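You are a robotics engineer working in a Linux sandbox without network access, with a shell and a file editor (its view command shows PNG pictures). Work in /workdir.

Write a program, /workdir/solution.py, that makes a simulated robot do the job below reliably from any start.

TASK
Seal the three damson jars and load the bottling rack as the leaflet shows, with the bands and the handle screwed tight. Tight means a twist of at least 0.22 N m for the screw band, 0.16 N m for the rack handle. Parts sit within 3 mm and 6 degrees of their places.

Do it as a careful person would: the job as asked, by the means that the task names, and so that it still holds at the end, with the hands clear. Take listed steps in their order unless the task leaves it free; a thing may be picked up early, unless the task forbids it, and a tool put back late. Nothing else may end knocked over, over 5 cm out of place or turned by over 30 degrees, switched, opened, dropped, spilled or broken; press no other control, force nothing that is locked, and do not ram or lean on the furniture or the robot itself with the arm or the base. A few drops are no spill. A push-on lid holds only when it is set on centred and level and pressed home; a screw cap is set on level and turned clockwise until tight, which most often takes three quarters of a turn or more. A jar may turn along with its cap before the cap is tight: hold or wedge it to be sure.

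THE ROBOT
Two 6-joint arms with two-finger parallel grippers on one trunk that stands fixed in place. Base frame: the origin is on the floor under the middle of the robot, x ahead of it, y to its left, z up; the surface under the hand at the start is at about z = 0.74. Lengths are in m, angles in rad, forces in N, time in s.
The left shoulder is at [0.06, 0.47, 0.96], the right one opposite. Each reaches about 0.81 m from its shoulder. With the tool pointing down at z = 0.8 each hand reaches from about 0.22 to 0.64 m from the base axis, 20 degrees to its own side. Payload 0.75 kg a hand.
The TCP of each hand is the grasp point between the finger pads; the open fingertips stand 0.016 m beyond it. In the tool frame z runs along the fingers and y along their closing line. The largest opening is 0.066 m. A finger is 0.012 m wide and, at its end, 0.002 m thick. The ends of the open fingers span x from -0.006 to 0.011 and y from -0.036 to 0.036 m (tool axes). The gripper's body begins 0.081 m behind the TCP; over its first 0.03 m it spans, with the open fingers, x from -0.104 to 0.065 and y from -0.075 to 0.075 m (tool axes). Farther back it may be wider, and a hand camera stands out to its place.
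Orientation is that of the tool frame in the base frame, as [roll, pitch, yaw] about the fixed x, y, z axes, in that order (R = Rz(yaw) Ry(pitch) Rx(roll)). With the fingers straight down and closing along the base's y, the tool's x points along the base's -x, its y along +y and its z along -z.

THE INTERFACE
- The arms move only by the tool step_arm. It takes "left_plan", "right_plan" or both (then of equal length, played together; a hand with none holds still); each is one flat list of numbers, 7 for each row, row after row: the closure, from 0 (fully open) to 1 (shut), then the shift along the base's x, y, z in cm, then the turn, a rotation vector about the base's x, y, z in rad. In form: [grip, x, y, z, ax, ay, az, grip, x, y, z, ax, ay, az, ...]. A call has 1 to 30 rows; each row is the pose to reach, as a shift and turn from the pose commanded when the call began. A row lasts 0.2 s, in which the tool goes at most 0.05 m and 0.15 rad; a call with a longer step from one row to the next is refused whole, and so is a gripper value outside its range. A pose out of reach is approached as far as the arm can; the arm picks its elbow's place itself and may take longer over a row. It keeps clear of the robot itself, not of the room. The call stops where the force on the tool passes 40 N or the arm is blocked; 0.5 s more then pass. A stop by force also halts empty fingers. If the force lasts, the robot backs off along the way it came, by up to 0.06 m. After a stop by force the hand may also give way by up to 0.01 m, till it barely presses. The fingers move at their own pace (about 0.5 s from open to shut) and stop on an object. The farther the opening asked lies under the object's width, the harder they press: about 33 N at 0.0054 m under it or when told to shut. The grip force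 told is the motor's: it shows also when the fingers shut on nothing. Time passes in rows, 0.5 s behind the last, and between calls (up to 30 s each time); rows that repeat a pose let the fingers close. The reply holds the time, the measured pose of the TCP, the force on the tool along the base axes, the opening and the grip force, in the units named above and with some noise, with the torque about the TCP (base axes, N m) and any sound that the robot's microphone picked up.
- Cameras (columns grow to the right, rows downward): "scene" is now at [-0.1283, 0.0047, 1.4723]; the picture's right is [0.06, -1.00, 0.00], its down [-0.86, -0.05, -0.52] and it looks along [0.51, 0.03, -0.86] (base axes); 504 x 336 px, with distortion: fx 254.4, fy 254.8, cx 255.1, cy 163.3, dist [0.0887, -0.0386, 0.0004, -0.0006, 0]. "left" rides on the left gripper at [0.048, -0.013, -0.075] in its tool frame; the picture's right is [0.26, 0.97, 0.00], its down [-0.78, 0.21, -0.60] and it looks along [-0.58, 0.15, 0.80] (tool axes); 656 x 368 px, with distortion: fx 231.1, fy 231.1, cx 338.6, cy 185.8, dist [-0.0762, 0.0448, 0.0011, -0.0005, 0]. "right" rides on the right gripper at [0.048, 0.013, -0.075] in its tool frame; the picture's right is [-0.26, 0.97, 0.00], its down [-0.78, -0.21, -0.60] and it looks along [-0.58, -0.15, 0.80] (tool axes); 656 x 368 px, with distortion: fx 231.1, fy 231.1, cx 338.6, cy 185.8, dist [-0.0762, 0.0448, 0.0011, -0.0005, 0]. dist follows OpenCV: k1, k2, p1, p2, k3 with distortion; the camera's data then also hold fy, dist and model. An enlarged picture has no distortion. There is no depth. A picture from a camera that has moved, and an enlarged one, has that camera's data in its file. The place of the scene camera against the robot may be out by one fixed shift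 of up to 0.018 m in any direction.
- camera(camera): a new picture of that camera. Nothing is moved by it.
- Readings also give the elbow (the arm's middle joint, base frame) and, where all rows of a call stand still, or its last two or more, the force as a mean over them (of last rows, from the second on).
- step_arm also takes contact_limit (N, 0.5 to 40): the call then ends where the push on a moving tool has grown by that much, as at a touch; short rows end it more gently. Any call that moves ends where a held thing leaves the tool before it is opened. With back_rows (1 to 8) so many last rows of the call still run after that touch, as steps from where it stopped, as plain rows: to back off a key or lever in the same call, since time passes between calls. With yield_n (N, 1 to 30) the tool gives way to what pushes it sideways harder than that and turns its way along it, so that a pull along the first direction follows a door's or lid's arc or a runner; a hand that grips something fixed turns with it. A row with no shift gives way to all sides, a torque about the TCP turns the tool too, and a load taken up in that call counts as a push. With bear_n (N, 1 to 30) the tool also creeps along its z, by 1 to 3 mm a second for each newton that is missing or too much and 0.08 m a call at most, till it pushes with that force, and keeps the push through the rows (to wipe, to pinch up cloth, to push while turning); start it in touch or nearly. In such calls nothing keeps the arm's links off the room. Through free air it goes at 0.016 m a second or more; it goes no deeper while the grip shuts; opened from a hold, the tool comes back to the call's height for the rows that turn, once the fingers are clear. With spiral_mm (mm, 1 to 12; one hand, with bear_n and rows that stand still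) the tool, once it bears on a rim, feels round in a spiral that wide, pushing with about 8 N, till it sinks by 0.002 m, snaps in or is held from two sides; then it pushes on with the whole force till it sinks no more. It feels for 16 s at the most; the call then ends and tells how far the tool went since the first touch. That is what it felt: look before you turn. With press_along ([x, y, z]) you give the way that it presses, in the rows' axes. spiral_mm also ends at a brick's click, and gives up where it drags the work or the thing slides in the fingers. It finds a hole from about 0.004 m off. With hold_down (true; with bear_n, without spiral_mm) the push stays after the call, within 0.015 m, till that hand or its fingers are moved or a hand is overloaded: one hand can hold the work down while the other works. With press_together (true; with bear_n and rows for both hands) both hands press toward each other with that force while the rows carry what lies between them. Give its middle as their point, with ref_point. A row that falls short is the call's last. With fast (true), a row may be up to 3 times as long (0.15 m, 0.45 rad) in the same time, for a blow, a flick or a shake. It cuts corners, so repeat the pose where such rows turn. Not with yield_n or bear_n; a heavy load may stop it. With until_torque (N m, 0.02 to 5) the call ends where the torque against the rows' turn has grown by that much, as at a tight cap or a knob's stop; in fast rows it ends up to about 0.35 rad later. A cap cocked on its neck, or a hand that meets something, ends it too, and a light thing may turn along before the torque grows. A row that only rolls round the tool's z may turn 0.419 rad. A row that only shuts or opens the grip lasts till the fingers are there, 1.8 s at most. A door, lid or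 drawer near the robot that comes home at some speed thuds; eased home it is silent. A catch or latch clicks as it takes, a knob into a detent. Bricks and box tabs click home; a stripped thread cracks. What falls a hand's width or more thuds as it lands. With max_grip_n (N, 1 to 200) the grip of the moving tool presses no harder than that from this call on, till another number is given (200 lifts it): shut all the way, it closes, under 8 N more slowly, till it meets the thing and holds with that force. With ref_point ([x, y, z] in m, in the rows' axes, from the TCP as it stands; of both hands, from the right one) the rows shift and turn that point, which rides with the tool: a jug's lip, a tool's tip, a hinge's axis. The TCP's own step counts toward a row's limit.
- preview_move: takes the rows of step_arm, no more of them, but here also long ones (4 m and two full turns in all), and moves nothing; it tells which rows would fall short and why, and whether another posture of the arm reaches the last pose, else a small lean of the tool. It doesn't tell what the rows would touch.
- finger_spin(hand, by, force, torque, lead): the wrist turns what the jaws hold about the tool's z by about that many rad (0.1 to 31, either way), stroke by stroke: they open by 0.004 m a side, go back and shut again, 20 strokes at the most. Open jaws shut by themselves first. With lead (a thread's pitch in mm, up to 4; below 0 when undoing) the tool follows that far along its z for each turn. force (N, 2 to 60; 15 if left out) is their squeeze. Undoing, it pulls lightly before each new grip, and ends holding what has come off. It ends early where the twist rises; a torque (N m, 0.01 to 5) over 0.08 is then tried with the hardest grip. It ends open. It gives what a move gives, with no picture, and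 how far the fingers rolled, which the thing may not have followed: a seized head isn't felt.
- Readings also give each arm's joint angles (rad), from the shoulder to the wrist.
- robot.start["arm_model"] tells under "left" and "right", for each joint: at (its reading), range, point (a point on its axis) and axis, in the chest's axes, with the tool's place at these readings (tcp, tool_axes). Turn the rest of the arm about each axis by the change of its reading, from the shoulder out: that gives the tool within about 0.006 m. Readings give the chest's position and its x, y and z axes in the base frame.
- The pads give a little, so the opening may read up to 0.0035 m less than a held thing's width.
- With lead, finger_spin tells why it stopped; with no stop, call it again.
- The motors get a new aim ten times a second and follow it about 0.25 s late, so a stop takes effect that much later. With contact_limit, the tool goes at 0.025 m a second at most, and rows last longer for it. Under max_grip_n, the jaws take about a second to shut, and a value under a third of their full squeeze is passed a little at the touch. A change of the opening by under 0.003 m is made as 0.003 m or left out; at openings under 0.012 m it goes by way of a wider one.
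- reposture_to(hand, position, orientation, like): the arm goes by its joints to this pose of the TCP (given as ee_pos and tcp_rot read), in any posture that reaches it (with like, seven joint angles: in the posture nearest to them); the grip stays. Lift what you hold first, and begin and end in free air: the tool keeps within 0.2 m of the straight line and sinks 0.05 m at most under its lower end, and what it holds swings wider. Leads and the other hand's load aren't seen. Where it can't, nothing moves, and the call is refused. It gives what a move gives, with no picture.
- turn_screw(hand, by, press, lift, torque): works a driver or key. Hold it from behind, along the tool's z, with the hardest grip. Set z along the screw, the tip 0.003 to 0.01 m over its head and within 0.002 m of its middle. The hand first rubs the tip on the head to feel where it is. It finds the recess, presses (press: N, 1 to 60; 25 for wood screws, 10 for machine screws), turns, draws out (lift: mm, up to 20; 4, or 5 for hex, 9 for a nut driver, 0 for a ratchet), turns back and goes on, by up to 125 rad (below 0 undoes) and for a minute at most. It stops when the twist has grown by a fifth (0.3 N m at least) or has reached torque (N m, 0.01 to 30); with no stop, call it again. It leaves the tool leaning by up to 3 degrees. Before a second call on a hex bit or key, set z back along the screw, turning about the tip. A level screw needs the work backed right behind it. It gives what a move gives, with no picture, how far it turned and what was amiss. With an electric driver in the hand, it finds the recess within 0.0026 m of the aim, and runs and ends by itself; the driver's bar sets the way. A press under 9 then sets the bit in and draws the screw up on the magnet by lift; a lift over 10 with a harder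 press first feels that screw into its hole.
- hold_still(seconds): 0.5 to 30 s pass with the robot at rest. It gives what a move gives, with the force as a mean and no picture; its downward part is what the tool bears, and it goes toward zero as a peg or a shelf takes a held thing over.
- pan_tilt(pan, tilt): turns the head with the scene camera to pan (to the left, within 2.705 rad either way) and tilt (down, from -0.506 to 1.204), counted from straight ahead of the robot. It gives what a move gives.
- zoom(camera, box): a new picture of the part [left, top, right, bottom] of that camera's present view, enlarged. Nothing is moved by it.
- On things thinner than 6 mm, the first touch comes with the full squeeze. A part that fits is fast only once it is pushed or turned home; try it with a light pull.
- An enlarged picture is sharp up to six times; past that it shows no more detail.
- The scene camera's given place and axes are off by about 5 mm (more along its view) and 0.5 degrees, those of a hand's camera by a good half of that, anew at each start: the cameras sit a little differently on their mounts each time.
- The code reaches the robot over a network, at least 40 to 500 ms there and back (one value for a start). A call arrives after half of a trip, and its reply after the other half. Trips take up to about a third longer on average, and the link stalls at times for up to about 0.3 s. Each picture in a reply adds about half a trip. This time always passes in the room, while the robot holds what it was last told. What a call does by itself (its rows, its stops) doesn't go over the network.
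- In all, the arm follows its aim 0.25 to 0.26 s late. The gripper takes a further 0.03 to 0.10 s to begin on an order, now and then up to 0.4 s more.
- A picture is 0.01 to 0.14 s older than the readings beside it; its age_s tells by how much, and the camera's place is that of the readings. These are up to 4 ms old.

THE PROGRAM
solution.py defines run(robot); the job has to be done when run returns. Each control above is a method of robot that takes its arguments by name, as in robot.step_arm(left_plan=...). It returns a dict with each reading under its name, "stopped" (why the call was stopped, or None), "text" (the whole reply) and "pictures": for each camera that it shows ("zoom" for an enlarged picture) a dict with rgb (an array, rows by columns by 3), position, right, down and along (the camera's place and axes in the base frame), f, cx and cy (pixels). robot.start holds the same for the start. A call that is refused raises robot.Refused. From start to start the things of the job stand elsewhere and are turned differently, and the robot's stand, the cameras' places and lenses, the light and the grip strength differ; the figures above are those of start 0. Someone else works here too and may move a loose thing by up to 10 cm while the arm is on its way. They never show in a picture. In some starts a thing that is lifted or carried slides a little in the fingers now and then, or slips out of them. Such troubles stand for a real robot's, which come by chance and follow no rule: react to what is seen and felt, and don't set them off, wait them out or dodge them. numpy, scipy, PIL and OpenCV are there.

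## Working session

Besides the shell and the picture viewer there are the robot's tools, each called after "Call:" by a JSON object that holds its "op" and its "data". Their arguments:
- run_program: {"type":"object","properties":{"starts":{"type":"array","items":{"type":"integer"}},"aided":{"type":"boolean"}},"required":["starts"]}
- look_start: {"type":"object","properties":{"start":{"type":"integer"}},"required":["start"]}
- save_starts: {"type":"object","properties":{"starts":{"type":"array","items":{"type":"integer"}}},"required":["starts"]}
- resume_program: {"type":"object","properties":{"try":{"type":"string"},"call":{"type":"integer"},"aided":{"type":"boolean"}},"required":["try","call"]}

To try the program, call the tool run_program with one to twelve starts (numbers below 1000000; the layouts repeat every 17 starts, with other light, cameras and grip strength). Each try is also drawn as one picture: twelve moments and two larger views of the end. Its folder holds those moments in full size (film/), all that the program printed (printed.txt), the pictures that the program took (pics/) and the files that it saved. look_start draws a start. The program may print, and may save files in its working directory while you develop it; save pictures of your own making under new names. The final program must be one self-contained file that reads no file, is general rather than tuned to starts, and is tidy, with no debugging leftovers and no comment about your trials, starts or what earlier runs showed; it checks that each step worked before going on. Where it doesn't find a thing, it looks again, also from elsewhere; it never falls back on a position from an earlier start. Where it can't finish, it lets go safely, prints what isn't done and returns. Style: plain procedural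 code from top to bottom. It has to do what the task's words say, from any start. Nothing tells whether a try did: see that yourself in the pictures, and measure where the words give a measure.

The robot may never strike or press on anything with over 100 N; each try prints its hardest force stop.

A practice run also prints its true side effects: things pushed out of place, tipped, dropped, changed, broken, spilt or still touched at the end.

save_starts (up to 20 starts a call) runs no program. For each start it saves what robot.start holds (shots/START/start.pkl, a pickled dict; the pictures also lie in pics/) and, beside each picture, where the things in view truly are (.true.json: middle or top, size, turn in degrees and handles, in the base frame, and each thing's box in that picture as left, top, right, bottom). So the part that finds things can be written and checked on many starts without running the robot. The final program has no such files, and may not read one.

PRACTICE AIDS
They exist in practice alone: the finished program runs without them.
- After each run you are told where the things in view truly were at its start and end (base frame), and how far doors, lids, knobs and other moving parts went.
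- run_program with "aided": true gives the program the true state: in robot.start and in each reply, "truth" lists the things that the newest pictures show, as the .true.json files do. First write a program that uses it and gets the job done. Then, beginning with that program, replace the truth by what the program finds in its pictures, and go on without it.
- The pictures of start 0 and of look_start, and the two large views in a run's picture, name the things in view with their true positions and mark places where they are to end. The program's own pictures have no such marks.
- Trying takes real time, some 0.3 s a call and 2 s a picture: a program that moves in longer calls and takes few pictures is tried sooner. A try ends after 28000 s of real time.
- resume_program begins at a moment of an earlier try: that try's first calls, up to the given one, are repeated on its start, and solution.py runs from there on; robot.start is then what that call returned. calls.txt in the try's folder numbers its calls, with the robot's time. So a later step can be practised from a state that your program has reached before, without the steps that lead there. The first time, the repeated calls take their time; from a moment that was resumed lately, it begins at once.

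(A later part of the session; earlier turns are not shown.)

```bash
cd /workdir && cat src/h_plan.py
```

```text
# ---------------------------------------------------------------- choosing grips

STROKE_STEP = np.pi / 24
REGRIP_COST = 5.0
UPRIGHT = (0, 12, -12, 24, -24, 35, -35, 45, -45, 55)
LYING = (0, 10, 20, 30, 35, -35, 45, -45, 55, -55, 65, -65, 78, -78, 90, -90, 110, -110)
# Where a part is held: height on it (mm), width there (mm), how far off its axis (mm), how far behind the fingertips
# (mm), a cost, and the angles (degrees) between the tool and the part's axis.
HOLDS = {
    "jar": [(79, 53, 0, 7, 0, UPRIGHT), (75, 53, 0, -2, 4, (55,)), (72, 53, 0, -11, 8, (56,))],
    "ring": [(1.2, 5, 23.5, 4.4, 0, UPRIGHT), (1.2, 5, -23.5, 4.4, 0, UPRIGHT)],
    "lid": [(5, 52, 0, 4.2, 0, UPRIGHT)],
    "band": [(15, 60, 0, 8, 0, UPRIGHT)],
    "handle": [(117, 34, 0, 7, 0, LYING), (83, 15, 0, 4, 1, (70, -70, 90, -90, 110, -110))],
    "thermometer": [(91.5, 42, 0, 7, 0, LYING), (66, 4.5, 0, 5, 1, (70, -70, 90, -90, 110, -110, 128, -128, 136, -136)),
                    (45, 4.5, 0, 6, 1, (150, -150, 165, -165))],
}
# The angles between which the hand's camera sees both a part and the seat that it goes into.
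SEAT_LEAN = {"jar": (-46, 36), "lid": (-46, 46), "band": (-46, 46), "handle": (-1, 21), "thermometer": (-1, 36)}
WEIGHT = {"jar": 2.7, "ring": 0.2, "lid": 0.2, "band": 0.2, "handle": 0.8, "thermometer": 0.2}


def pad_point(up, below):
    """The middle of the finger's face where it stands this far above its lowest corner, up being a tool direction."""
    rim = np.array([finger_section(back, 0, 1)[corner] for back, corner in ((40, 0), (0, 0), (0, 2), (40, 2))])
    heights = rim @ up - (rim @ up).min() - below
    cuts = [a + (b - a) * p / (p - q) for a, b, p, q in zip(rim, rim[1:], heights, heights[1:]) if p * q < 0]
    return np.mean(cuts, axis=0) * [1, 0, 1]


def grips(kind):
    """The ways to hold a part; "pose" is the part's pose in the tool's frame."""
    found = []
    for height, width, aside, back, cost, leans in HOLDS[kind]:
        for lean in np.radians(leans):
            R = (ry(-lean) @ DOWN).T
            pad = np.array([PAD - 0.07e-3 * back, 0, TIP - back / 1e3])
            if kind in ("ring", "lid"):
                pad = pad_point(R[:, 2], back / 1e3)
            found.append({"pose": (pad - R @ [0, aside / 1e3, height / 1e3], R), "pad": pad, "lean": lean, "number": len(found),
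                          "cost": cost + 0.15 * (lean < 0) + 2 * max(0, -lean - 0.25) * (kind in FLAT),
                          "width": width / 1e3, "opening": min(MAX_OPENING, (width + (8 if width < 20 else 16)) / 1e3)})
    return found


def mishaps(kind, hand, grip):
    """How often this grip has been taken without the move ending well."""
    return WORLD["mishaps"].count((kind, hand, grip["number"]))


def way_out(tool):
    """The direction in which open fingers come and go."""
    return unit(UP - tool[1][:, 2])


def posture_cost(q):
    """Stretched, twisted and nearly singular postures are less exact."""
    limits = np.exp(-(np.minimum(q - JOINT_MIN, JOINT_MAX - q)) / 0.12).sum()
    return float(limits + 2 * np.exp((JOINT_MIN[2] - q[2]) / 0.3) + 0.25 * q[3] ** 2 + 0.02 * q[5] ** 2)


def tool_at(pose, grip, spin):
    return compose((pose[0], pose[1] @ rz(spin)), invert(grip["pose"]))


def stance_cost(hand, tool, spheres, skip, bound=np.inf, rise=0.02):
    """How awkward it is to have the tool there and to come and go; infinite where it cannot be done."""
    askew = 6 * tool[1][2, 1] ** 2
    q = joints_for(hand, tool, 0.02) if tool[1][2, 2] < -0.4 and askew < bound else None
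    if q is None or posture_cost(q) + askew > bound:
        return np.inf
    around = arm_spheres(hand, q, spheres)
    solid = around[around[:, 3] > 0]
    room = min(gap(around, skip, 0.015), gap(solid, skip, 0.02) - 0.004, headroom(solid) - 0.004)
    out = joints_for(hand, shifted(tool, 0.035 * way_out(tool)), 0.02)
    up = joints_for(hand, shifted(tool, rise * UP), 0.02)
    if room < 0.001 or headroom(around) < -0.004 or out is None or up is None or np.abs(up - q).max() > 1:
        return np.inf
    for share in (0.5, 1):
        room = min(room, gap(around + np.r_[0.035 * share * way_out(tool), 0], skip, 0.015))
    cost = max(posture_cost(q), posture_cost(up)) + 2.5 * np.exp(-room / 0.004) + askew
    cost += 300 * max(0.0, -headroom(around))
    return cost if room > 0.001 else np.inf


def spins(pose):
    """Turns about a part's axis that are worth trying; the first has the jaws level."""
    axis = pose[1][:, 2]
    if abs(axis[2]) > 0.985:
        return np.arange(24) * np.pi / 12
    level = pose[1].T @ cross(UP, axis)
    first = np.arctan2(level[1], level[0]) - np.pi / 2
    return [first + half + off for off in (0, 0.2, -0.2, 0.35, -0.35, 0.5, -0.5, 0.6, -0.6) for half in (0, np.pi)]


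def best_stance(hand, pose, grip, skip, rise=0.02):
    """The cost and tool pose of the best way to have the jaws round a part that has this pose."""
    spheres, best = hand_spheres(grip["opening"]), (np.inf, None)
    for spin in spins(pose):
        tool = tool_at(pose, grip, spin)
        cost = stance_cost(hand, tool, spheres, skip, best[0], rise)
        if cost < best[0]:
            best = cost, tool
    return best


def stances(kind, pose, skip, rise=0.02):
    """For each hand and grip (by its number) that can be had at this pose, the cost."""
    found = {}
    for hand in SIDE:
        if norm((pose[0] - SHOULDER[hand])[:2]) < 0.8 + HEIGHT[kind]:
            for number, grip in enumerate(grips(kind)):
                cost, tool = best_stance(hand, pose, grip, skip, rise)
                if tool is not None:
                    cost += grip["cost"] + mishaps(kind, hand, grip)
                    cost += 400 * max(0.0, shoulder_load(hand, joints_for(hand, tool), WEIGHT[kind]) - EASY_LOAD)
                    found[hand, number] = cost + 1.5 * (1 + tool[1][2, 2])
    return found


def best_stroke(hand, pose, grip, skip):
    """Tool poses, a step apart, along the longest clockwise turn of a part that this grip can make."""
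    spheres, run, best = hand_spheres(grip["opening"]), [], []
    tools = [tool_at(pose, grip, -i * STROKE_STEP) for i in range(round(2 * np.pi / STROKE_STEP))]
    free = [stance_cost(hand, tool, spheres, skip, 3.0) < np.inf for tool in tools]
    for tool, usable in zip(2 * tools, 2 * free):
        if not usable or run and np.abs(joints_for(hand, tool) - joints_for(hand, run[-1])).max() > 3 * STROKE_STEP:
            run = []
        run = run + [tool] if usable else []
        best = max(best, run, key=len)
    return best


# ---------------------------------------------------------------- choosing the next move

def lying_on(part):
    """The loose parts that lie over this one."""
    def covered(a, b):
        eye = a["pose"][0] + 50 * UP
        p, R = b["pose"]
        return hidden(R.T @ (eye - p), (outline(a["kind"], a["pose"], eye, 0.002)[0] - p) @ R, SHAPE[b["kind"]]).sum()

    return [other for other in loose() if other is not part and covered(part, other) > covered(other, part)]


def resting_poses(part):
    """Poses in which a part can be put down on the bare table: some for each arm and some for both."""
    kind, table = part["kind"], WORLD["table"]
    spots = [p for p in table_grid(0.02).reshape(-1, 3) if cv2.pointPolygonTest(table, p[:2].tolist(), True) > 0.02]
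    room = np.array([gap(np.r_[p + 0.008 * UP, 0][None], [part], 0.1) for p in spots])
    far = np.array([[norm((p - SHOULDER[hand])[:2]) for hand in SIDE] for p in spots])
    chosen, poses = [], []
    for awkward in 2 * [np.abs(far[:, 0] - 0.43), np.abs(far[:, 1] - 0.43), far.max(1), 2 * far.max(1)]:
        fresh = np.array([all(norm(p - other) > 0.07 for other in chosen) for p in spots])
        chosen.append(spots[np.argmax(np.minimum(room, SIZE[kind] + 0.04) - 0.2 * awkward + fresh + (room > 0.04))])
    tilts = {"handle": (0, 88.3), "thermometer": (78, 90, 180)}.get(kind, (0,))
    for spot, tilt in itertools.product(chosen, np.radians(tilts)):
        for a in np.arange(8 if np.sin(tilt) > 0.5 else 1) * np.pi / 4:
            R = rz(a) @ ry(tilt)
            pose = np.r_[(spot - 0.7 * HEIGHT[kind] * R[:, 2])[:2], resting(kind, R)], R
            spheres = carried(pose, part_spheres(kind))
            if gap(spheres, [part]) > 0.012 and cv2.pointPolygonTest(table, pose[0][:2].tolist(), True) > 0:
                poses.append(pose)
    return poses


def detour(part, starts, goals):
    """The cheapest way to a grip among goals by putting the part down once or twice.

    Gives its cost, and the first move: hand and grip number, and the pose to put it down in.
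    """
    stops = [(pose, with_full_rack(stances, part["kind"], pose, [part])) for pose in resting_poses(part)]
    held, best = {key: (cost, key, None) for key, cost in starts.items()}, (np.inf, None, None)
    for _ in range(2):
        before, held = held, {}
        for pose, here in stops:
            shared = [key for key in here if key in before]
            if shared:
                key = min(shared, key=lambda key: before[key][0] + here[key])
                cost, first, stop = before[key]
                cramped = 60 * (0.03 - gap(carried(pose, part_spheres(part["kind"])), [part]))
                for then in here:
                    total = cost + here[key] + here[then] + cramped + REGRIP_COST
                    if total < held.get(then, (np.inf,))[0]:
                        held[then] = total, first, stop or pose
        for key in set(held) & set(goals):
            if held[key][0] + goals[key] < best[0]:
                best = (held[key][0] + goals[key],) + held[key][1:]
    return best


def seat_stances(kind, place, part):
    """The costs of the grips that can seat a part."""
    found = stances(kind, seat_of(kind, place), [part] + stack(place), DEPTH[kind] + 0.015)
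    leans, (least, most) = [np.degrees(grip["lean"]) for grip in grips(kind)], SEAT_LEAN.get(kind, (-90, 90))
    return {key: cost * (3 if kind == "handle" else 1.5) for key, cost in found.items() if least < leans[key[1]] < most}


def clearing_move(part, depth=0):
    """The move (part, hand and grip, pose) that puts a part, or first what is in its way, aside."""
    starts = stances(part["kind"], part["pose"], [part])
    if lying_on(part) or not starts:
        return unblocking_move(part, depth)
    _, key, pose = detour(part, starts, {(hand, n): 0.5 * grip["cost"] + 2 * abs(abs(grip["lean"]) - 0.8) for hand in SIDE
                                         for n, grip in enumerate(grips(part["kind"]))})
    if key is None:
        raise RuntimeError(f"the {part['kind']} cannot be put aside")
    return part, key, pose


def unblocking_move(part, depth=0):
    """The move that takes away what lies on a part or keeps the fingers from it."""
    spheres = carried(part["pose"], part_spheres(part["kind"]))
    near = [other for other in loose() if other is not part and gap_to_part(spheres, other["kind"], other["pose"]) < 0.12]
    freeing = [some for n in (1, 2) for some in itertools.combinations(near, n)
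               if not lying_on(part) and stances(part["kind"], part["pose"], [part, *some])]
    if depth > 2 or not freeing and not lying_on(part):
        raise RuntimeError(f"the {part['kind']} cannot be reached")
    return clearing_move((lying_on(part) or freeing[0])[0], depth + 1)


def with_full_rack(function, *arguments):
    """The function's result as it would be with a jar in each cup."""
    parts = WORLD["parts"]
    WORLD["parts"] = parts + [{"kind": "jar", "pose": shifted(seat_of("jar", place), 0.006 * UP), "done": True}
                              for place in open_places("jar")]
    result = function(*arguments)
    WORLD["parts"] = parts
    return result


def in_the_way(part, kind):
    """Whether a part has to go before those of this kind are loaded: it lies on the rack, or jars would shut it in."""
    lowered = carried(shifted(part["pose"], -0.004 * UP), part_spheres(part["kind"]))
    if any(other.get("done") and gap_to_part(lowered, other["kind"], other["pose"]) < 0 for other in WORLD["parts"]):
        return True
    arguments = part["kind"], part["pose"], [part]
    return part["kind"] != kind == "jar" and not with_full_rack(stances, *arguments) and bool(stances(*arguments))


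def next_move(kind):
    """What to do next for a part of this kind: the part, the hand and grip, and a place's number or a pose to go to."""
    parts, places = loose(kind), open_places(kind)
    for other in loose():
        if in_the_way(other, kind):
            return clearing_move(other)
    if not parts:
        raise RuntimeError(f"no {kind} is found")
    starts = [{} if lying_on(part) else stances(kind, part["pose"], [part]) for part in parts]
    goals = [seat_stances(kind, place, parts[0]) for place in places]
    direct = {(i, j): min([(start[key] + goal[key], key) for key in start if key in goal] + [(3 * REGRIP_COST, ())])
              for i, start in enumerate(starts) for j, goal in enumerate(goals)}
    pairings = [list(zip(some, order_)) for some in itertools.permutations(range(len(parts)), min(len(parts), len(places)))
                for order_ in itertools.permutations(range(len(places)), len(some))]
    pairs = min(pairings, key=lambda pairs: sum(direct[pair][0] for pair in pairs))
    i, j = max(pairs, key=lambda pair: (bool(starts[pair[0]]), min(goals[pair[1]].values(), default=0)))
    if not starts[i]:
        return unblocking_move(parts[i])
    cost, key = direct[i, j]
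    if cost > 2 * REGRIP_COST:
        longer, first, pose = detour(parts[i], starts[i], goals[j])
        if longer < cost or not key:
            if first is None:
                raise RuntimeError(f"no way is found to bring the {kind} to its place")
            return parts[i], first, pose
    return parts[i], key, places[j]
```

```bash
cd /workdir && cat src/i_hands.py
```

```text
# ---------------------------------------------------------------- taking and setting down

SQUEEZE = {"ring": 12, "lid": 25}
LEAST_FIT = {"jar": 0.33, "ring": 0.45, "lid": 0.45, "band": 0.45, "held band": 0.63, "handle": 0.55, "thermometer": 0.42,
             "rack": 0.55}


def covers_of(part):
    """All parts but this one, where they now are."""
    return [(other["kind"], compose(tool_pose(other["hand"]), other["grip"]) if other.get("hand") else other["pose"])
            for other in WORLD["parts"] if other is not part]


def best_of(fits):
    return max(fits, key=lambda fit: fit["good"])


def refit(view, part, search, spread, reach=0.001, sway=0.0):
    """Find a part again near where it is thought to be; tells whether it is there.

    With sway (rad), it is also tried leaning by that much. A jar shows many rims, and its fit may settle on the wrong ones.
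    """
    kind, pose, covers = part["kind"], part["pose"], covers_of(part)
    fit = align([view], [(kind, pose)], spread, search, covers, reach)
    if kind == "jar" and search > 0.003 and fit["good"] < 0.5:
        fit = best_of([fit] + [align([view], [(kind, shifted(pose, d))], spread, search, covers) for d in lattice(0, 0, [-2, 2, 4])])
        fit = best_of(align([view], [(kind, shifted(fit["pose"], d))], [0.002] * 6, 0.0, covers) for d in lattice(*3 * [[-2.5, 0, 2.5]]))
    if sway and fit["good"] < 0.8:
        leaning = polish([view], kind, pose, search, sway, covers)
        fit = leaning if leaning["good"] > fit["good"] + 0.1 and leaning["count"] > 0.6 * fit["count"] else fit
    if fit["good"] < LEAST_FIT[kind] or fit["count"] < 40:
        return False
    part["pose"] = plumbed(kind, fit["pose"])
    return True


def see_rack(view):
    """Find the rack again, and with it all that it holds; tells whether it is seen."""
    rack = WORLD["rack"]
    before, rack["pose"] = rack["pose"], levelled(rack["pose"])
    if refit(view, rack, 0.012, [0.004, 0.004, 0.0015, 0.004, 0.004, 0.02], 0.0007):
        move_rack(rack["pose"])
        return True
    rack["pose"] = before
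    return False


def in_sight(hand, q, kind, pose, near, reach=0.05):
    """The share of a part's edges within reach of a point that a hand's camera would see at readings q."""
    arm = ARM[hand]
    view = dict(arm["lens"], pose=camera_pose(hand, q), tool=tool_pose(hand, q))
    mask_fingers(view, arm["width"])
    held = [(arm["held"]["kind"], compose(view["tool"], arm["held"]["grip"]))] if arm["held"] else []
    covers = [other for other in others_than() if other[1] is not pose]
    every, (P, pixels, _) = seen_edges(view, kind, pose)[0], seen_edges(view, kind, pose, held + covers)
    seen = P[in_view(view, pixels, 12)]
    return (np.linalg.norm(seen - near, axis=1) < reach).sum() / ((np.linalg.norm(every - near, axis=1) < reach).sum() + 1)


def look_from(hand, tool, rises, part, near, reach=0.05):
    """Take the tool over a pose, by one of the rises, to where its camera has the best view of a part near a point."""
    spheres, choices, steps = tool_spheres(hand), [], np.linspace(-1.2e3, 1.2e3, 7) * reach
    for offset in lattice(steps, steps, 1e3 * np.array(rises)):
        q = joints_for(hand, shifted(tool, offset), 0.02)
        room = gap(arm_spheres(hand, q, spheres), (), 0.016) if q is not None and norm(offset[:2]) < 1.3 * reach else 0
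        if room > 0.008:
            steep = unit(camera_pose(hand, q)[0] - near)[2]
            choices.append((in_sight(hand, q, part["kind"], part["pose"], near, reach) + 0.5 * min(steep, 0.85)
                            - 0.1 * norm(offset) / reach - 0.05 * posture_cost(q) + 15 * room, q))
    if not choices:
        raise RuntimeError(f"the {hand} arm cannot get over the {part['kind']}")
    travel(hand, max(choices, key=lambda choice: choice[0])[1])


def stance(hand, pose, grip, skip, rise=0.02):
    tool = best_stance(hand, pose, grip, skip, rise)[1]
    if tool is None:
        raise RuntimeError(f"the {hand} hand has no room there")
    return tool


def facing(pose, grip, tool):
    """The tool pose for this grip on a part that is turned most nearly like tool."""
    R = pose[1].T @ tool[1] @ grip["pose"][1]
    return tool_at(pose, grip, np.arctan2(R[1, 0] - R[0, 1], R[0, 0] + R[1, 1]))


def holds(hand, grip):
    """Whether the jaws have stopped at the width of this grip."""
    return max(0.0015, grip["width"] - 0.005) < ARM[hand]["width"] < grip["width"] + 0.003


def close_in(hand, tool, pad):
    """Bring the open jaws straight in from close by; gives how far off they end, in units of what is to be expected."""
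    settle(hand, shifted(tool, 0.02 * way_out(tool)), pad, [0.0015, 0.0015, 0.003, 0.03], 3)
    glide(hand, shifted(tool, 0.002 * UP), 0.005, free=False)
    return settle(hand, tool, pad, [0.0015, 0.0015, 0.001, 0.03], 5)


def reach_round(hand, part, grip, tool):
    """Look at a part from close by and bring the open jaws round it, the tool being turned about like tool."""
    kind = part["kind"]
    sway = 0.06 if kind in TILTS or part["pose"][1][2, 2] < 0.998 else 0.01
    spread = [0.01, 0.01, 0.004 if part.get("done") else 0.002, sway, sway, sway]
    park(OTHER[hand])
    set_jaws(hand, grip["opening"])
    for tolerance in (4, 8):
        for distance, search in ((0.06, 0.02), (0.022, 0.004)):
            q = joints_for(hand, shifted(tool, distance * way_out(tool)))
            travel(hand, reachable(hand, shifted(tool, 0.035 * way_out(tool))) if q is None else q)
            if not refit(hand_view(hand, surroundings(kind, part["pose"], search + 0.003)), part, search, spread):
                forget(part)
                raise RuntimeError(f"the {kind} is not where it was")
            tool = facing(part["pose"], grip, tool)
        if close_in(hand, tool, grip["pad"]) < tolerance:
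            return
        glide(hand, shifted(tool, 0.03 * way_out(tool)), 0.007, free=False)
    raise RuntimeError(f"the fingers do not get round the {kind}")


def grasp(hand, part, grip, tool, force):
    """Shut the jaws on a part; gives the tool's pose just before they shut. The grip counts as a mishap till all is well."""
    WORLD["mishaps"].append((part["kind"], hand, grip["number"]))
    reach_round(hand, part, grip, tool)
    tool = tool_pose(hand)
    set_jaws(hand, 0, force)
    if not holds(hand, grip):
        raise RuntimeError(f"the jaws have missed the {part['kind']}")
    return tool


def lift(hand):
    """Raise the held part straight up till it is free of what it was in or round."""
    arm = ARM[hand]
    kind, pose = arm["held"]["kind"], compose(tool_pose(hand), arm["held"]["grip"])
    points = np.vstack([carried(other[1], part_spheres(other[0])) for other in others_than()])[:, :3]
    near = points[np.linalg.norm((points - middle(kind, pose))[:, :2], axis=1) < RADIUS[kind] + 0.005]
    height = max(0.04, near[:, 2].max(initial=0) - TABLE - headroom(carried(pose, part_spheres(kind))) + 0.015)
    drive(hand, [raised(hand, arm["q"], z) for z in np.r_[0.003, 0.008, np.arange(0.015, height, 0.012), height]])


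def take(hand, part, grip):
    """Grip a part; the jaws have centred it between them."""
    arm, kind = ARM[hand], part["kind"]
    tool = grasp(hand, part, grip, stance(hand, part["pose"], grip, [part]), SQUEEZE.get(kind, 200))
    p, R = compose(invert(tool), part["pose"])
    centre = p + R[:, 2] * ((grip["pad"] - p) @ R[:, 2])
    square = swing(R[:, 2], R[:, 2] * [1, 0, 1])
    part["grip"] = centre * [1, 0, 1] + grip["pose"][0] * [0, 1, 0] + square @ (p - centre), square @ R
    part["hold"], part["hand"], arm["held"], arm["weight"] = grip, hand, part, WEIGHT[kind]


def see_foot(view):
    """Learn from a close picture of a long part's foot how it has swung between the fingers."""
    part = ARM[view["hand"]]["held"]
    kind, pose, covers = part["kind"], compose(view["tool"], part["grip"]), covers_of(part)
    pad = view["tool"][0] + view["tool"][1] @ part["hold"]["pad"]
    fit = refine(lambda motion: [(view, None) + seen_edges(view, kind, moved(pose, pad, motion), covers)],
                 pad, [0.0001] * 3 + [0.01] * 3, np.zeros(6), 0.0008)
    part["grip"] = compose(invert(view["tool"]), moved(pose, pad, fit["motion"]))


def see_held(view):
    """Learn how the held part has slid, and swung about the jaws' closing line; tells whether it is seen."""
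    part, (p, R) = ARM[view["hand"]]["held"], view["tool"]
    kind, pose, covers = part["kind"].replace("band", "held band"), compose(view["tool"], part["grip"]), covers_of(part)
    if kind == "jar":
        best = align([view], [(kind, pose)], [0.001] * 3 + [0.02] * 3, 0.0, covers)
    else:
        best = {"good": -1.0}
        for swung in (0.0, 0.15, -0.15, 0.3, -0.3, 0.45, -0.45):
            trial = moved(pose, p + R @ part["hold"]["pad"], np.r_[0, 0, 0, swung * R[:, 1]])
            fit = align([view], [(kind, trial)], [0.003] * 3 + [0.06] * 3, 0.007, covers, 0.002)
            best = fit if fit["good"] > best["good"] + 0.07 else best
            if best["good"] > max(0.65, LEAST_FIT[kind] + 0.07):
                break
    seen = best["good"] > LEAST_FIT[kind] and best["count"] >= 40
    part["pose"] = best["pose"] if seen else pose
    part["grip"] = compose(invert(view["tool"]), part["pose"])
    return seen


def check_grip(hand, points=(), needed=True):
    """See how the part lies in the fingers, in a picture that also shows the points; gives that picture."""
    part = ARM[hand]["held"]
    view = hand_view(hand, np.vstack([surroundings(part["kind"], compose(tool_pose(hand), part["grip"]), 0.01), *points]))
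    if not holds(hand, part["hold"]):
        raise RuntimeError(f"the {part['kind']} has slipped")
    if not see_held(view) and needed and part["kind"] != "jar":
        raise RuntimeError(f"the {part['kind']} is not in the fingers as it was")
    return view


def tool_for(hand, pose, like, skip):
    """The tool pose, turned about like this one if it can be, that brings the held part to a pose; or None."""
    part = ARM[hand]["held"]
    grip = dict(part["hold"], pose=part["grip"])
    tool = facing(pose, grip, like)
    if joints_for(hand, tool, 0.01) is not None and angle(tool[1][:, 2], like[1][:, 2]) < 0.15:
        return tool
    return best_stance(hand, pose, grip, skip)[1]


def height_over(hand, pose):
    return compose(tool_pose(hand), ARM[hand]["held"]["grip"])[0][2] - pose[0][2]


def let_go(hand, opening):
    """Stop pressing, open the jaws and draw them away."""
    arm, tool = ARM[hand], tool_pose(hand)
    if arm["held"]:
        arm["held"].update(pose=compose(tool, arm["held"]["grip"]), hand=None)
    arm["held"], arm["weight"] = None, 0.0
    drive(hand, [arm["q"]], free=False)
    set_jaws(hand, opening)
    glide(hand, shifted(tool, 0.035 * way_out(tool)), 0.007)


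def release(hand):
    """Lower the held part the last bit on to the table, let go and see how it has come to rest."""
    part, tool = ARM[hand]["held"], tool_pose(hand)
    drop = headroom(carried(compose(tool, part["grip"]), part_spheres(part["kind"]))) + 0.001
    glide(hand, shifted(tool, -drop * UP), 0.002, free=False)
    let_go(hand, part["hold"]["opening"])
    view = hand_view(hand, surroundings(part["kind"], part["pose"], 0.02))
    if not refit(view, part, 0.006, [0.005] * 3 + [0.08] * 3) and not inspect(part):
        forget(part)
        raise RuntimeError(f"the {part['kind']} has not stayed where it was put")


def put_down(hand, pose):
    """Lay the held part on the table."""
    part = ARM[hand]["held"]
    tool = stance(hand, pose, part["hold"], [part])
    travel(hand, raised(hand, reachable(hand, tool), 0.05))
    check_grip(hand, needed=False)
    tool = tool_for(hand, pose, tool, [part]) or tool
    glide(hand, shifted(tool, (0.008 - headroom(carried(compose(tool, part["grip"]), part_spheres(part["kind"])))) * UP))
    release(hand)


def draw_in(hand):
    """Draw a part that is too heavy to lift at this reach towards the shoulder and leave it there; tells whether it did."""
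    arm, tool, spheres, ways = ARM[hand], tool_pose(hand), tool_spheres(hand), []

    def load(q):
        return max(EASY_LOAD, shoulder_load(hand, q, arm["weight"]))

    if load(arm["q"]) < HARD_LOAD:
        return False
    room = min(0.008, gap(arm_spheres(hand, arm["q"], spheres)) - 0.0005)
    for veer in (0.0, 0.3, -0.3, 0.6, -0.6, 0.9, -0.9):
        way, inward = [arm["q"]], rz(veer) @ unit((SHOULDER[hand] - tool[0]) * [1, 1, 0])
        while load(way[-1]) > EASY_LOAD and len(way) < 60:
            q = joints_for(hand, shifted(tool, 0.002 * len(way) * inward + 0.004 * UP))
            if q is None or gap(arm_spheres(hand, q, spheres)) < room:
                break
            way.append(q)
        ways.append(way)
    way = min(ways, key=lambda way: load(way[-1]))
    if len(way) < 10:
        return False
    drive(hand, way[1:], free=False)
    release(hand)
    return True


def back_off():
    """After something went wrong: get the hands clear, keeping hold of what is still in them."""
    for hand, arm in ARM.items():
        if arm["held"] and not holds(hand, arm["held"]["hold"]):
            forget(arm["held"])
            arm["held"], arm["weight"] = None, 0.0
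        if not arm["held"] and arm["closure"] == 1:
            set_jaws(hand, arm["width"] + 0.012)
        if arm["lost"]:
            recover_command(hand)
        if arm["held"]:
            lift(hand)
        elif tool_pose(hand)[0][2] < TABLE + 0.2:
            drive(hand, [raised(hand, arm["q"], z) for z in (0.01, 0.025, 0.045)])
```

```bash
cd /workdir && cat src/j_steps.py src/k_main.py
```

```text
# ---------------------------------------------------------------- putting parts in their places

# How far (m) a part may be off its seat's middle and still go in.
PLAY = {"jar": 0.002, "lid": 0.001, "band": 0.0012, "handle": 0.0006, "thermometer": 0.0015}
# Where it is tried, one after the other, in units of that play.
TRIES = [np.zeros(3)] * 2 + [r * heading(a) for r, n in ((1.1, 4), (2.0, 8)) for a in np.arange(n) * 2 * np.pi / n]
JIGGLES = [np.zeros(3)] + [0.0025 * heading(a) for a in np.arange(7) * 4 * np.pi / 7]


def foot_of(place):
    """Points round a place in the rack, whose picture shows enough of the rack to locate it."""
    p, R = WORLD["rack"]["pose"]
    return p + R @ PLACES[place] + lattice([-40, 40], [-40, 40], [0, 26])


def see_seat(view, kind, place):
    """Locate the rack and then, more exactly, the part that one of this kind goes on; tells whether it is found."""
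    base, by_rack = base_of(kind, place), see_rack(view)
    if base is WORLD["rack"]:
        return by_rack
    if by_rack:
        return refit(view, base, 0.003, [0.0015, 0.0015, 0.0006] + [0.004] * 3, 0.0007) or kind in FLAT
    return refit(view, base, 0.008, [0.004, 0.004, 0.001] + [0.004] * 3, 0.0007)


def look_over(hand, place, tool, rises, close=False):
    """Hold the part over its seat, by one of the rises, and see both; gives the tool pose that seats it."""
    part = ARM[hand]["held"]
    kind, base = part["kind"], base_of(part["kind"], place)
    rim = seat_of(kind, place)[0] + DEPTH[kind] * UP
    look_from(hand, tool, rises, base, rim, 0.018 if close else 0.05)
    view = check_grip(hand, np.vstack([foot_of(place), rim + lattice([-35, 35], [-35, 35], 0)]))
    if not see_seat(view, kind, place):
        raise RuntimeError(f"the {base['kind']} is not where it was")
    if close:
        rim = seat_of(kind, place)[0] + DEPTH[kind] * UP
        ends = np.array([rim, part["pose"][0]])[:, None] + lattice([-18, 18], [-18, 18], [-14, 10])
        view = hand_view(hand, ends.reshape(-1, 3))
        refit(view, base, 0.0, [0.001, 0.001, 0.0002, 0.0005, 0.0005, 0.002], 0.0005)
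        see_foot(view)
    tool = tool_for(hand, seat_of(kind, place), tool, [part] + stack(place))
    if tool is None:
        raise RuntimeError(f"the {kind} cannot be put in as it lies in the fingers")
    return tool


def lower(hand, tool, seat):
    """Lower the held part into its seat; tells whether it has got down.

    It passes the rim by the shoulder alone, whose scatter does not take it off its way. A band that is over the lid may
    still catch on the ring, and is jiggled past it.
    """
    arm, kind = ARM[hand], ARM[hand]["held"]["kind"]
    foot, rim, slack = arm["held"]["grip"][0], DEPTH[kind], [PLAY[kind] / 3, PLAY[kind] / 3, 0.002, 0.02]
    travel(hand, reachable(hand, shifted(tool, (rim + 0.009) * UP)))
    way = jacobian(hand, arm["q"], foot)[:3, 1]
    settle(hand, shifted(tool, rim * UP + 0.005 * way / way[2]), foot, slack, 24, way / way[2])
    passed = rim - (0.005 if kind == "band" else 0.002)
    over, stalls = height_over(hand, seat) - passed, 0
    while over > 0 and stalls < 2:
        depth = min(over + 0.002, 0.0045 if stalls else 0.009)
        drive(hand, [arm["q"] - np.eye(6)[1] * share * depth / way[2] for share in (0.4, 0.7, 1)], free=False)
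        before, over = over, height_over(hand, seat) - passed
        stalls += before - over < 0.7 * depth
    for offset in [] if over > 0 else JIGGLES if kind == "band" else JIGGLES[:1]:
        glide(hand, shifted(tool, offset - 0.002 * UP), 0.004, free=False)
        if height_over(hand, seat) < (0.012 if kind == "jar" else 0.003):
            return True
    return False


def in_place(part, place):
    kind = part["kind"]
    off, leeway = part["pose"][0] - seat_of(kind, place)[0], 0.007 if kind in ("jar", "ring", "band") else 0.0045
    return norm(off[:2]) < leeway and off[2] < 0.0035 and angle(part["pose"][1][:, 2], UP) < 0.1


def hold_over_lip(hand, tool, place):
    """A ring is let go just over its jar's lip, since the finger inside it cannot follow it down."""
    lip = base_of("ring", place)["pose"][0][2] + HEIGHT["jar"]
    tool = shifted(tool, (lip + 0.0007 - TABLE - headroom(carried(tool, tool_spheres(hand)))) * UP)
    glide(hand, shifted(tool, 0.006 * UP))
    settle(hand, tool, ARM[hand]["held"]["grip"][0], [0.0003, 0.0003, 0.0015, 0.02], 12)


def sits(hand, part, place):
    """Look whether a part that was let go sits level and centred in its place."""
    kind = part["kind"]
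    part["pose"] = seat = seat_of(kind, place)
    top = seat[0] + HEIGHT[kind] * UP
    if in_sight(hand, ARM[hand]["q"], kind, seat, top) < 0.75:
        look_from(hand, tool_pose(hand), (0.0, 0.025), part, top)
    view = hand_view(hand, np.vstack([surroundings(kind, seat, 0.015), foot_of(place)]))
    see_rack(view)
    part["pose"], sway = seat_of(kind, place), 0.005 if kind == "jar" else 0.08
    if not refit(view, part, 0.003 if kind == "jar" else 0.007, [0.003] * 3 + [sway] * 3, 0.001, 0.3 * (kind in FLAT)):
        raise RuntimeError(f"the {kind} is not seen in its place")
    return in_place(part, place)


def centre_ring(ring, place):
    """Push a ring that hangs on its jar's lip to the middle, between the jaws, so that it drops; gives the hand."""
    jar, off = base_of("ring", place), unit((ring["pose"][0] - seat_of("ring", place)[0]) * [1, 1, 0])
    choices, spheres = [], hand_spheres(MAX_OPENING)
    for hand, grip, spin in itertools.product(SIDE, grips("jar"), spins(jar["pose"])):
        grip = dict(grip, pose=shifted(grip["pose"], -0.009 * grip["pose"][1][:, 2]))
        tool = tool_at(jar["pose"], grip, spin)
        cost = stance_cost(hand, tool, spheres, [ring] + stack(place)) + abs(grip["lean"]) - 8 * abs(tool[1][:, 1] @ off)
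        choices.append((cost, hand, grip, tool))
    cost, hand, grip, tool = min(choices, key=lambda choice: choice[0])
    if cost == np.inf:
        raise RuntimeError("the ring cannot be centred")
    park(OTHER[hand])
    set_jaws(hand, MAX_OPENING)
    travel(hand, reachable(hand, shifted(tool, 0.035 * way_out(tool))))
    before = jar["pose"][0]
    see_rack(hand_view(hand, foot_of(place)))
    if close_in(hand, shifted(tool, jar["pose"][0] - before), grip["pad"]) < 5:
        set_jaws(hand, 0.05, 10)
    let_go(hand, MAX_OPENING)
    return hand


def accept(hand, part, place):
    """Note a part as done if it sits in its place, or can be made to."""
    for attempt in range(5 if part["kind"] == "ring" else 1):
        if sits(centre_ring(part, place) if attempt else hand, part, place):
            part.update(place=place, done=True)
            return True
    return False


def put_in(hand, place):
    """Put the held part in its place, let go and check it."""
    part = ARM[hand]["held"]
    kind = part["kind"]
    tool = stance(hand, seat_of(kind, place), part["hold"], [part] + stack(place), DEPTH[kind] + 0.015)
    if BASE[kind] == "rack":
        tool = look_over(hand, place, tool, np.array([0.11, 0.13]) - SEAT[kind])
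    for offset in TRIES:
        rises = DEPTH[kind] + np.array([0.01, 0.02] if kind in LONG else [0.018, 0.035, 0.055])
        tool = look_over(hand, place, tool, rises, kind in LONG)
        if kind == "ring":
            hold_over_lip(hand, tool, place)
            break
        if lower(hand, shifted(tool, PLAY[kind] * offset), seat_of(kind, place)):
            if kind == "jar" or check_grip(hand, needed=False) and in_place(part, place):
                break
        glide(hand, shifted(tool, (DEPTH[kind] + 0.008) * UP), 0.004, free=False)
    else:
        raise RuntimeError(f"the {kind} does not go into its place")
    let_go(hand, part["hold"]["opening"])
    if not accept(hand, part, place):
        raise RuntimeError(f"the {kind} does not sit right")


def shows(view, kind, place):
    """Whether the head's view has this kind's colour, if it has one, in a place; a lid shows by hiding its ring."""
    if kind == "lid":
        return not shows(view, "ring", place)
    others = [other for other in others_than(*stack(place)) if other[0] == kind]
    inside = silhouette(view, [(kind, seat_of(kind, place))]) & ~view["mask"] & ~silhouette(view, others)
    return kind not in colours(view) or colours(view)[kind][inside].sum() > 0.12 * inside.sum()


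def adopt(view, kind):
    """Have a close look at the places that are thought to be empty, but may hold a missing part of this kind."""
    for place in open_places(kind):
        if missing(kind) and shows(view, kind, place):
            part = {"kind": kind, "pose": seat_of(kind, place)}
            WORLD["parts"].append(part)
            top = part["pose"][0] + HEIGHT[kind] * UP
            choices = [(hand, q) for hand in SIDE for q in viewpoints(hand, top, 0.17, 0.115)]
            hand, q = min(choices, key=lambda choice: posture_cost(choice[1]))
            park(OTHER[hand])
            travel(hand, q)
            try:
                accept(hand, part, place)
            except RuntimeError:
                forget(part)
                back_off()


# ---------------------------------------------------------------- screwing tight

# The twist (N m) to stop at, which leaves a margin over the one asked for, and the grip (N) for running down the thread.
TIGHT = {"band": 0.42, "handle": 0.3}
RUNNING_GRIP = {"band": 200, "handle": 14}
BAND_THREAD = 10.8  # rad: more than a band turns before it meets the lid
WRENCH_STEP = {"band": 0.04, "handle": 0.02}


def press(force):
    return np.r_[-force * UP, 0, 0, 0]


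def twist(reply, hand, axis):
    """The torque that the part puts up against a clockwise turn."""
    return float(np.dot(reply[hand + "_wrist_torque"], axis))


def strokes(part):
    """For each hand and grip that can turn a seated part, the tool poses of its longest stroke; the best first."""
    skip, pose = stack(part["place"]), (part["pose"][0], EYE)
    found = [(hand, grip, best_stroke(hand, pose, grip, skip)) for hand in SIDE for grip in grips(part["kind"])
             if 0 <= grip["lean"] < 0.8 and grip["cost"] < 1]
    found = [stroke for stroke in found if len(stroke[2]) >= 4]
    if not found:
        raise RuntimeError(f"the {part['kind']} cannot be turned")
    return sorted(found, key=lambda stroke: -len(stroke[2]) * (1 - stroke[1]["lean"]) * 0.6 ** mishaps(part["kind"], *stroke[:2]))


def run_down(part, most):
    """Turn a part on by one stroke, of most rad at the most; gives how far, and whether the twist has risen."""
    hand, grip, tools = strokes(part)[0]
    tool = grasp(hand, part, grip, tools[0], RUNNING_GRIP[part["kind"]])
    centre, turned, risen = part["pose"][0], 0.0, False
    for steps in np.array_split(np.arange(1, len(tools)), (len(tools) + 2) // 4):
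        level = shifted(tool, (tool_pose(hand)[0] - tool[0]) * UP)
        path = [joints_for(hand, moved(level, centre, np.r_[0, 0, 0, -step * STROKE_STEP * UP])) for step in steps]
        if turned > most or risen or any(q is None for q in path):
            break
        risen = twist(drive(hand, path, press(4), free=False), hand, UP) > 0.12 + 0.3 * grip["lean"]
        turned = steps[-1] * STROKE_STEP
    let_go(hand, grip["opening"])
    WORLD["mishaps"].pop()
    return turned, risen


def wrenched(part, tool, side, step, wedged=True):
    """The tool's pose and the part's axis after so many steps of tightening.

    A jar would turn along with its band, so it is tilted towards one of the jaws (side) till it wedges in its cup.
    """
    pivot = np.r_[part["pose"][0][:2], TABLE + 0.015]
    tilt = np.radians(min(10.5 + 0.3 * step, 15)) if wedged and part["kind"] == "band" else 0.0
    hinge = side * unit(cross(UP, rz(-0.3) @ tool[1][:, 1]))
    pose = moved(tool, pivot, np.r_[0, 0, 0, -step * WRENCH_STEP[part["kind"]] * UP])
    return moved(pose, pivot, np.r_[0.03 * np.sin(min(tilt, 0.12)) * UP, tilt * hinge]), turn(tilt * hinge) @ UP


def wrench_stance(part):
    """The hand, grip, tool pose and side with most room for tightening; a jar is best tilted towards the rack's middle."""
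    inward, skip, choices = (WORLD["rack"]["pose"][0] - part["pose"][0]) * [1, 1, 0], stack(part["place"]), []
    for hand, grip, tools in strokes(part)[:4]:
        spheres = hand_spheres(grip["width"])
        for tool, side in itertools.product(tools[1:-1], (1, -1)):
            costs = [stance_cost(hand, wrenched(part, tool, side, step)[0], spheres, skip, rise=0.005) for step in (0, 8, 16, 24)]
            toward = side * rz(-0.3) @ tool[1][:, 1] @ inward / norm(CUPS[0])
            cost = np.minimum(costs, [np.inf, 24, 12, 6]).mean()
            choices.append((cost + 2 * grip["lean"] - toward + mishaps(part["kind"], hand, grip), hand, grip, tool, side))
    cost, *best = min(choices, key=lambda choice: choice[0])
    if cost == np.inf:
        raise RuntimeError(f"the {part['kind']} cannot be tightened")
    return best


def tighten(part):
    """Turn a part on in small steps till its twist is reached; gives the hand if it was, or else None."""
    hand, grip, tool, side = wrench_stance(part)
    tool, tight, reached = grasp(hand, part, grip, tool, 200), False, 0
    for step in range(36):
        pose, axis = wrenched(part, tool, side, step)
        q = joints_for(hand, pose)
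        if tight or q is None or gap(arm_spheres(hand, q, tool_spheres(hand)), stack(part["place"])) < 0:
            break
        reply, reached = glide(hand, pose, 0.004, push=press(8), free=False), step
        tight = step > 0 and twist(reply, hand, axis) > TIGHT[part["kind"]]
    q = joints_for(hand, wrenched(part, tool, side, max(0, reached - 1), False)[0])
    glide(hand, tool if q is None else tool_pose(hand, q), 0.004, free=False)
    let_go(hand, grip["opening"])
    WORLD["mishaps"].pop()
    return hand if tight else None


def screw(part):
    """Screw a band or the handle down and tight, and see that it is level and has gone down its thread."""
    kind, place = part["kind"], part["place"]
    left = BAND_THREAD if kind == "band" else 40.0
    for _ in range(16):
        turned, risen = run_down(part, left)
        left -= turned
        if risen or left < 0.2:
            hand, left = tighten(part), max(left, 2.5)
            if hand and not sits(hand, part, place):
                raise RuntimeError(f"the {kind} sits askew")
            if hand and (kind == "handle" or part["pose"][0][2] < seat_of(kind, place)[0][2] - 0.002):
                part["tight"] = True
                return
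    raise RuntimeError(f"the {kind} does not get tight")


# ---------------------------------------------------------------- the job

MOST_FAILURES = 10
TROUBLE = (RuntimeError, ValueError)


def empty_hands():
    for hand, arm in ARM.items():
        if arm["held"]:
            part = arm["held"]
            put_down(hand, min(resting_poses(part), key=lambda pose: best_stance(hand, pose, part["hold"], [part])[0]))


def slack(kind):
    """The parts of this kind that are in their places but still have to be screwed tight."""
    return [part for part in WORLD["parts"] if part["kind"] == kind in TIGHT and part.get("done") and not part.get("tight")]


def make_move(kind):
    """Bring a part of this kind, or one that is in its way, one move further."""
    part, (hand, number), goal = next_move(kind)
    take(hand, part, grips(part["kind"])[number])
    if not draw_in(hand):
        lift(hand)
        (put_in if isinstance(goal, int) else put_down)(hand, goal)
    WORLD["mishaps"].pop()


def take_stock(kind, wary):
    """Empty the hands and see where everything is, parts of this kind in the rack included."""
    back_off()
    empty_hands()
    if "head error" not in WORLD:
        get_bearings()
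    adopt(survey(wary), kind)
    search_table(wary)


def load(kind):
    """Put all parts of a kind in their places; after a failure, look at everything anew and go on."""
    failures, in_doubt = 0, missing(kind)
    for _ in range(50):
        if not slack(kind) and not open_places(kind):
            return
        try:
            if in_doubt:
                take_stock(kind, "table" in WORLD)
                in_doubt = False
            elif slack(kind):
                screw(slack(kind)[0])
            else:
                make_move(kind)
        except TROUBLE as trouble:
            failures, in_doubt = failures + 1, True
            if failures > MOST_FAILURES:
                raise
            print(f"Trying again: {trouble}.")
    raise RuntimeError(f"the {kind} does not get to its place")


def finish_safely():
    """Put down what is still held and take the hands out of the way."""
    for _ in range(4):
        try:
            back_off()
            empty_hands()
            for hand in SIDE:
                park(hand)
            return
        except TROUBLE as trouble:
            print(f"While clearing up: {trouble}.")


def run(robot):
    to_do = list(STEPS)
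    try:
        start_arms(robot)
        order("pan_tilt", pan=0.08, tilt=0.9)
        while to_do:
            load(to_do[0])
            to_do.pop(0)
    except TROUBLE as trouble:
        print(f"Giving up: {trouble}. Not done: {', '.join(to_do)}.")
    finish_safely()
```

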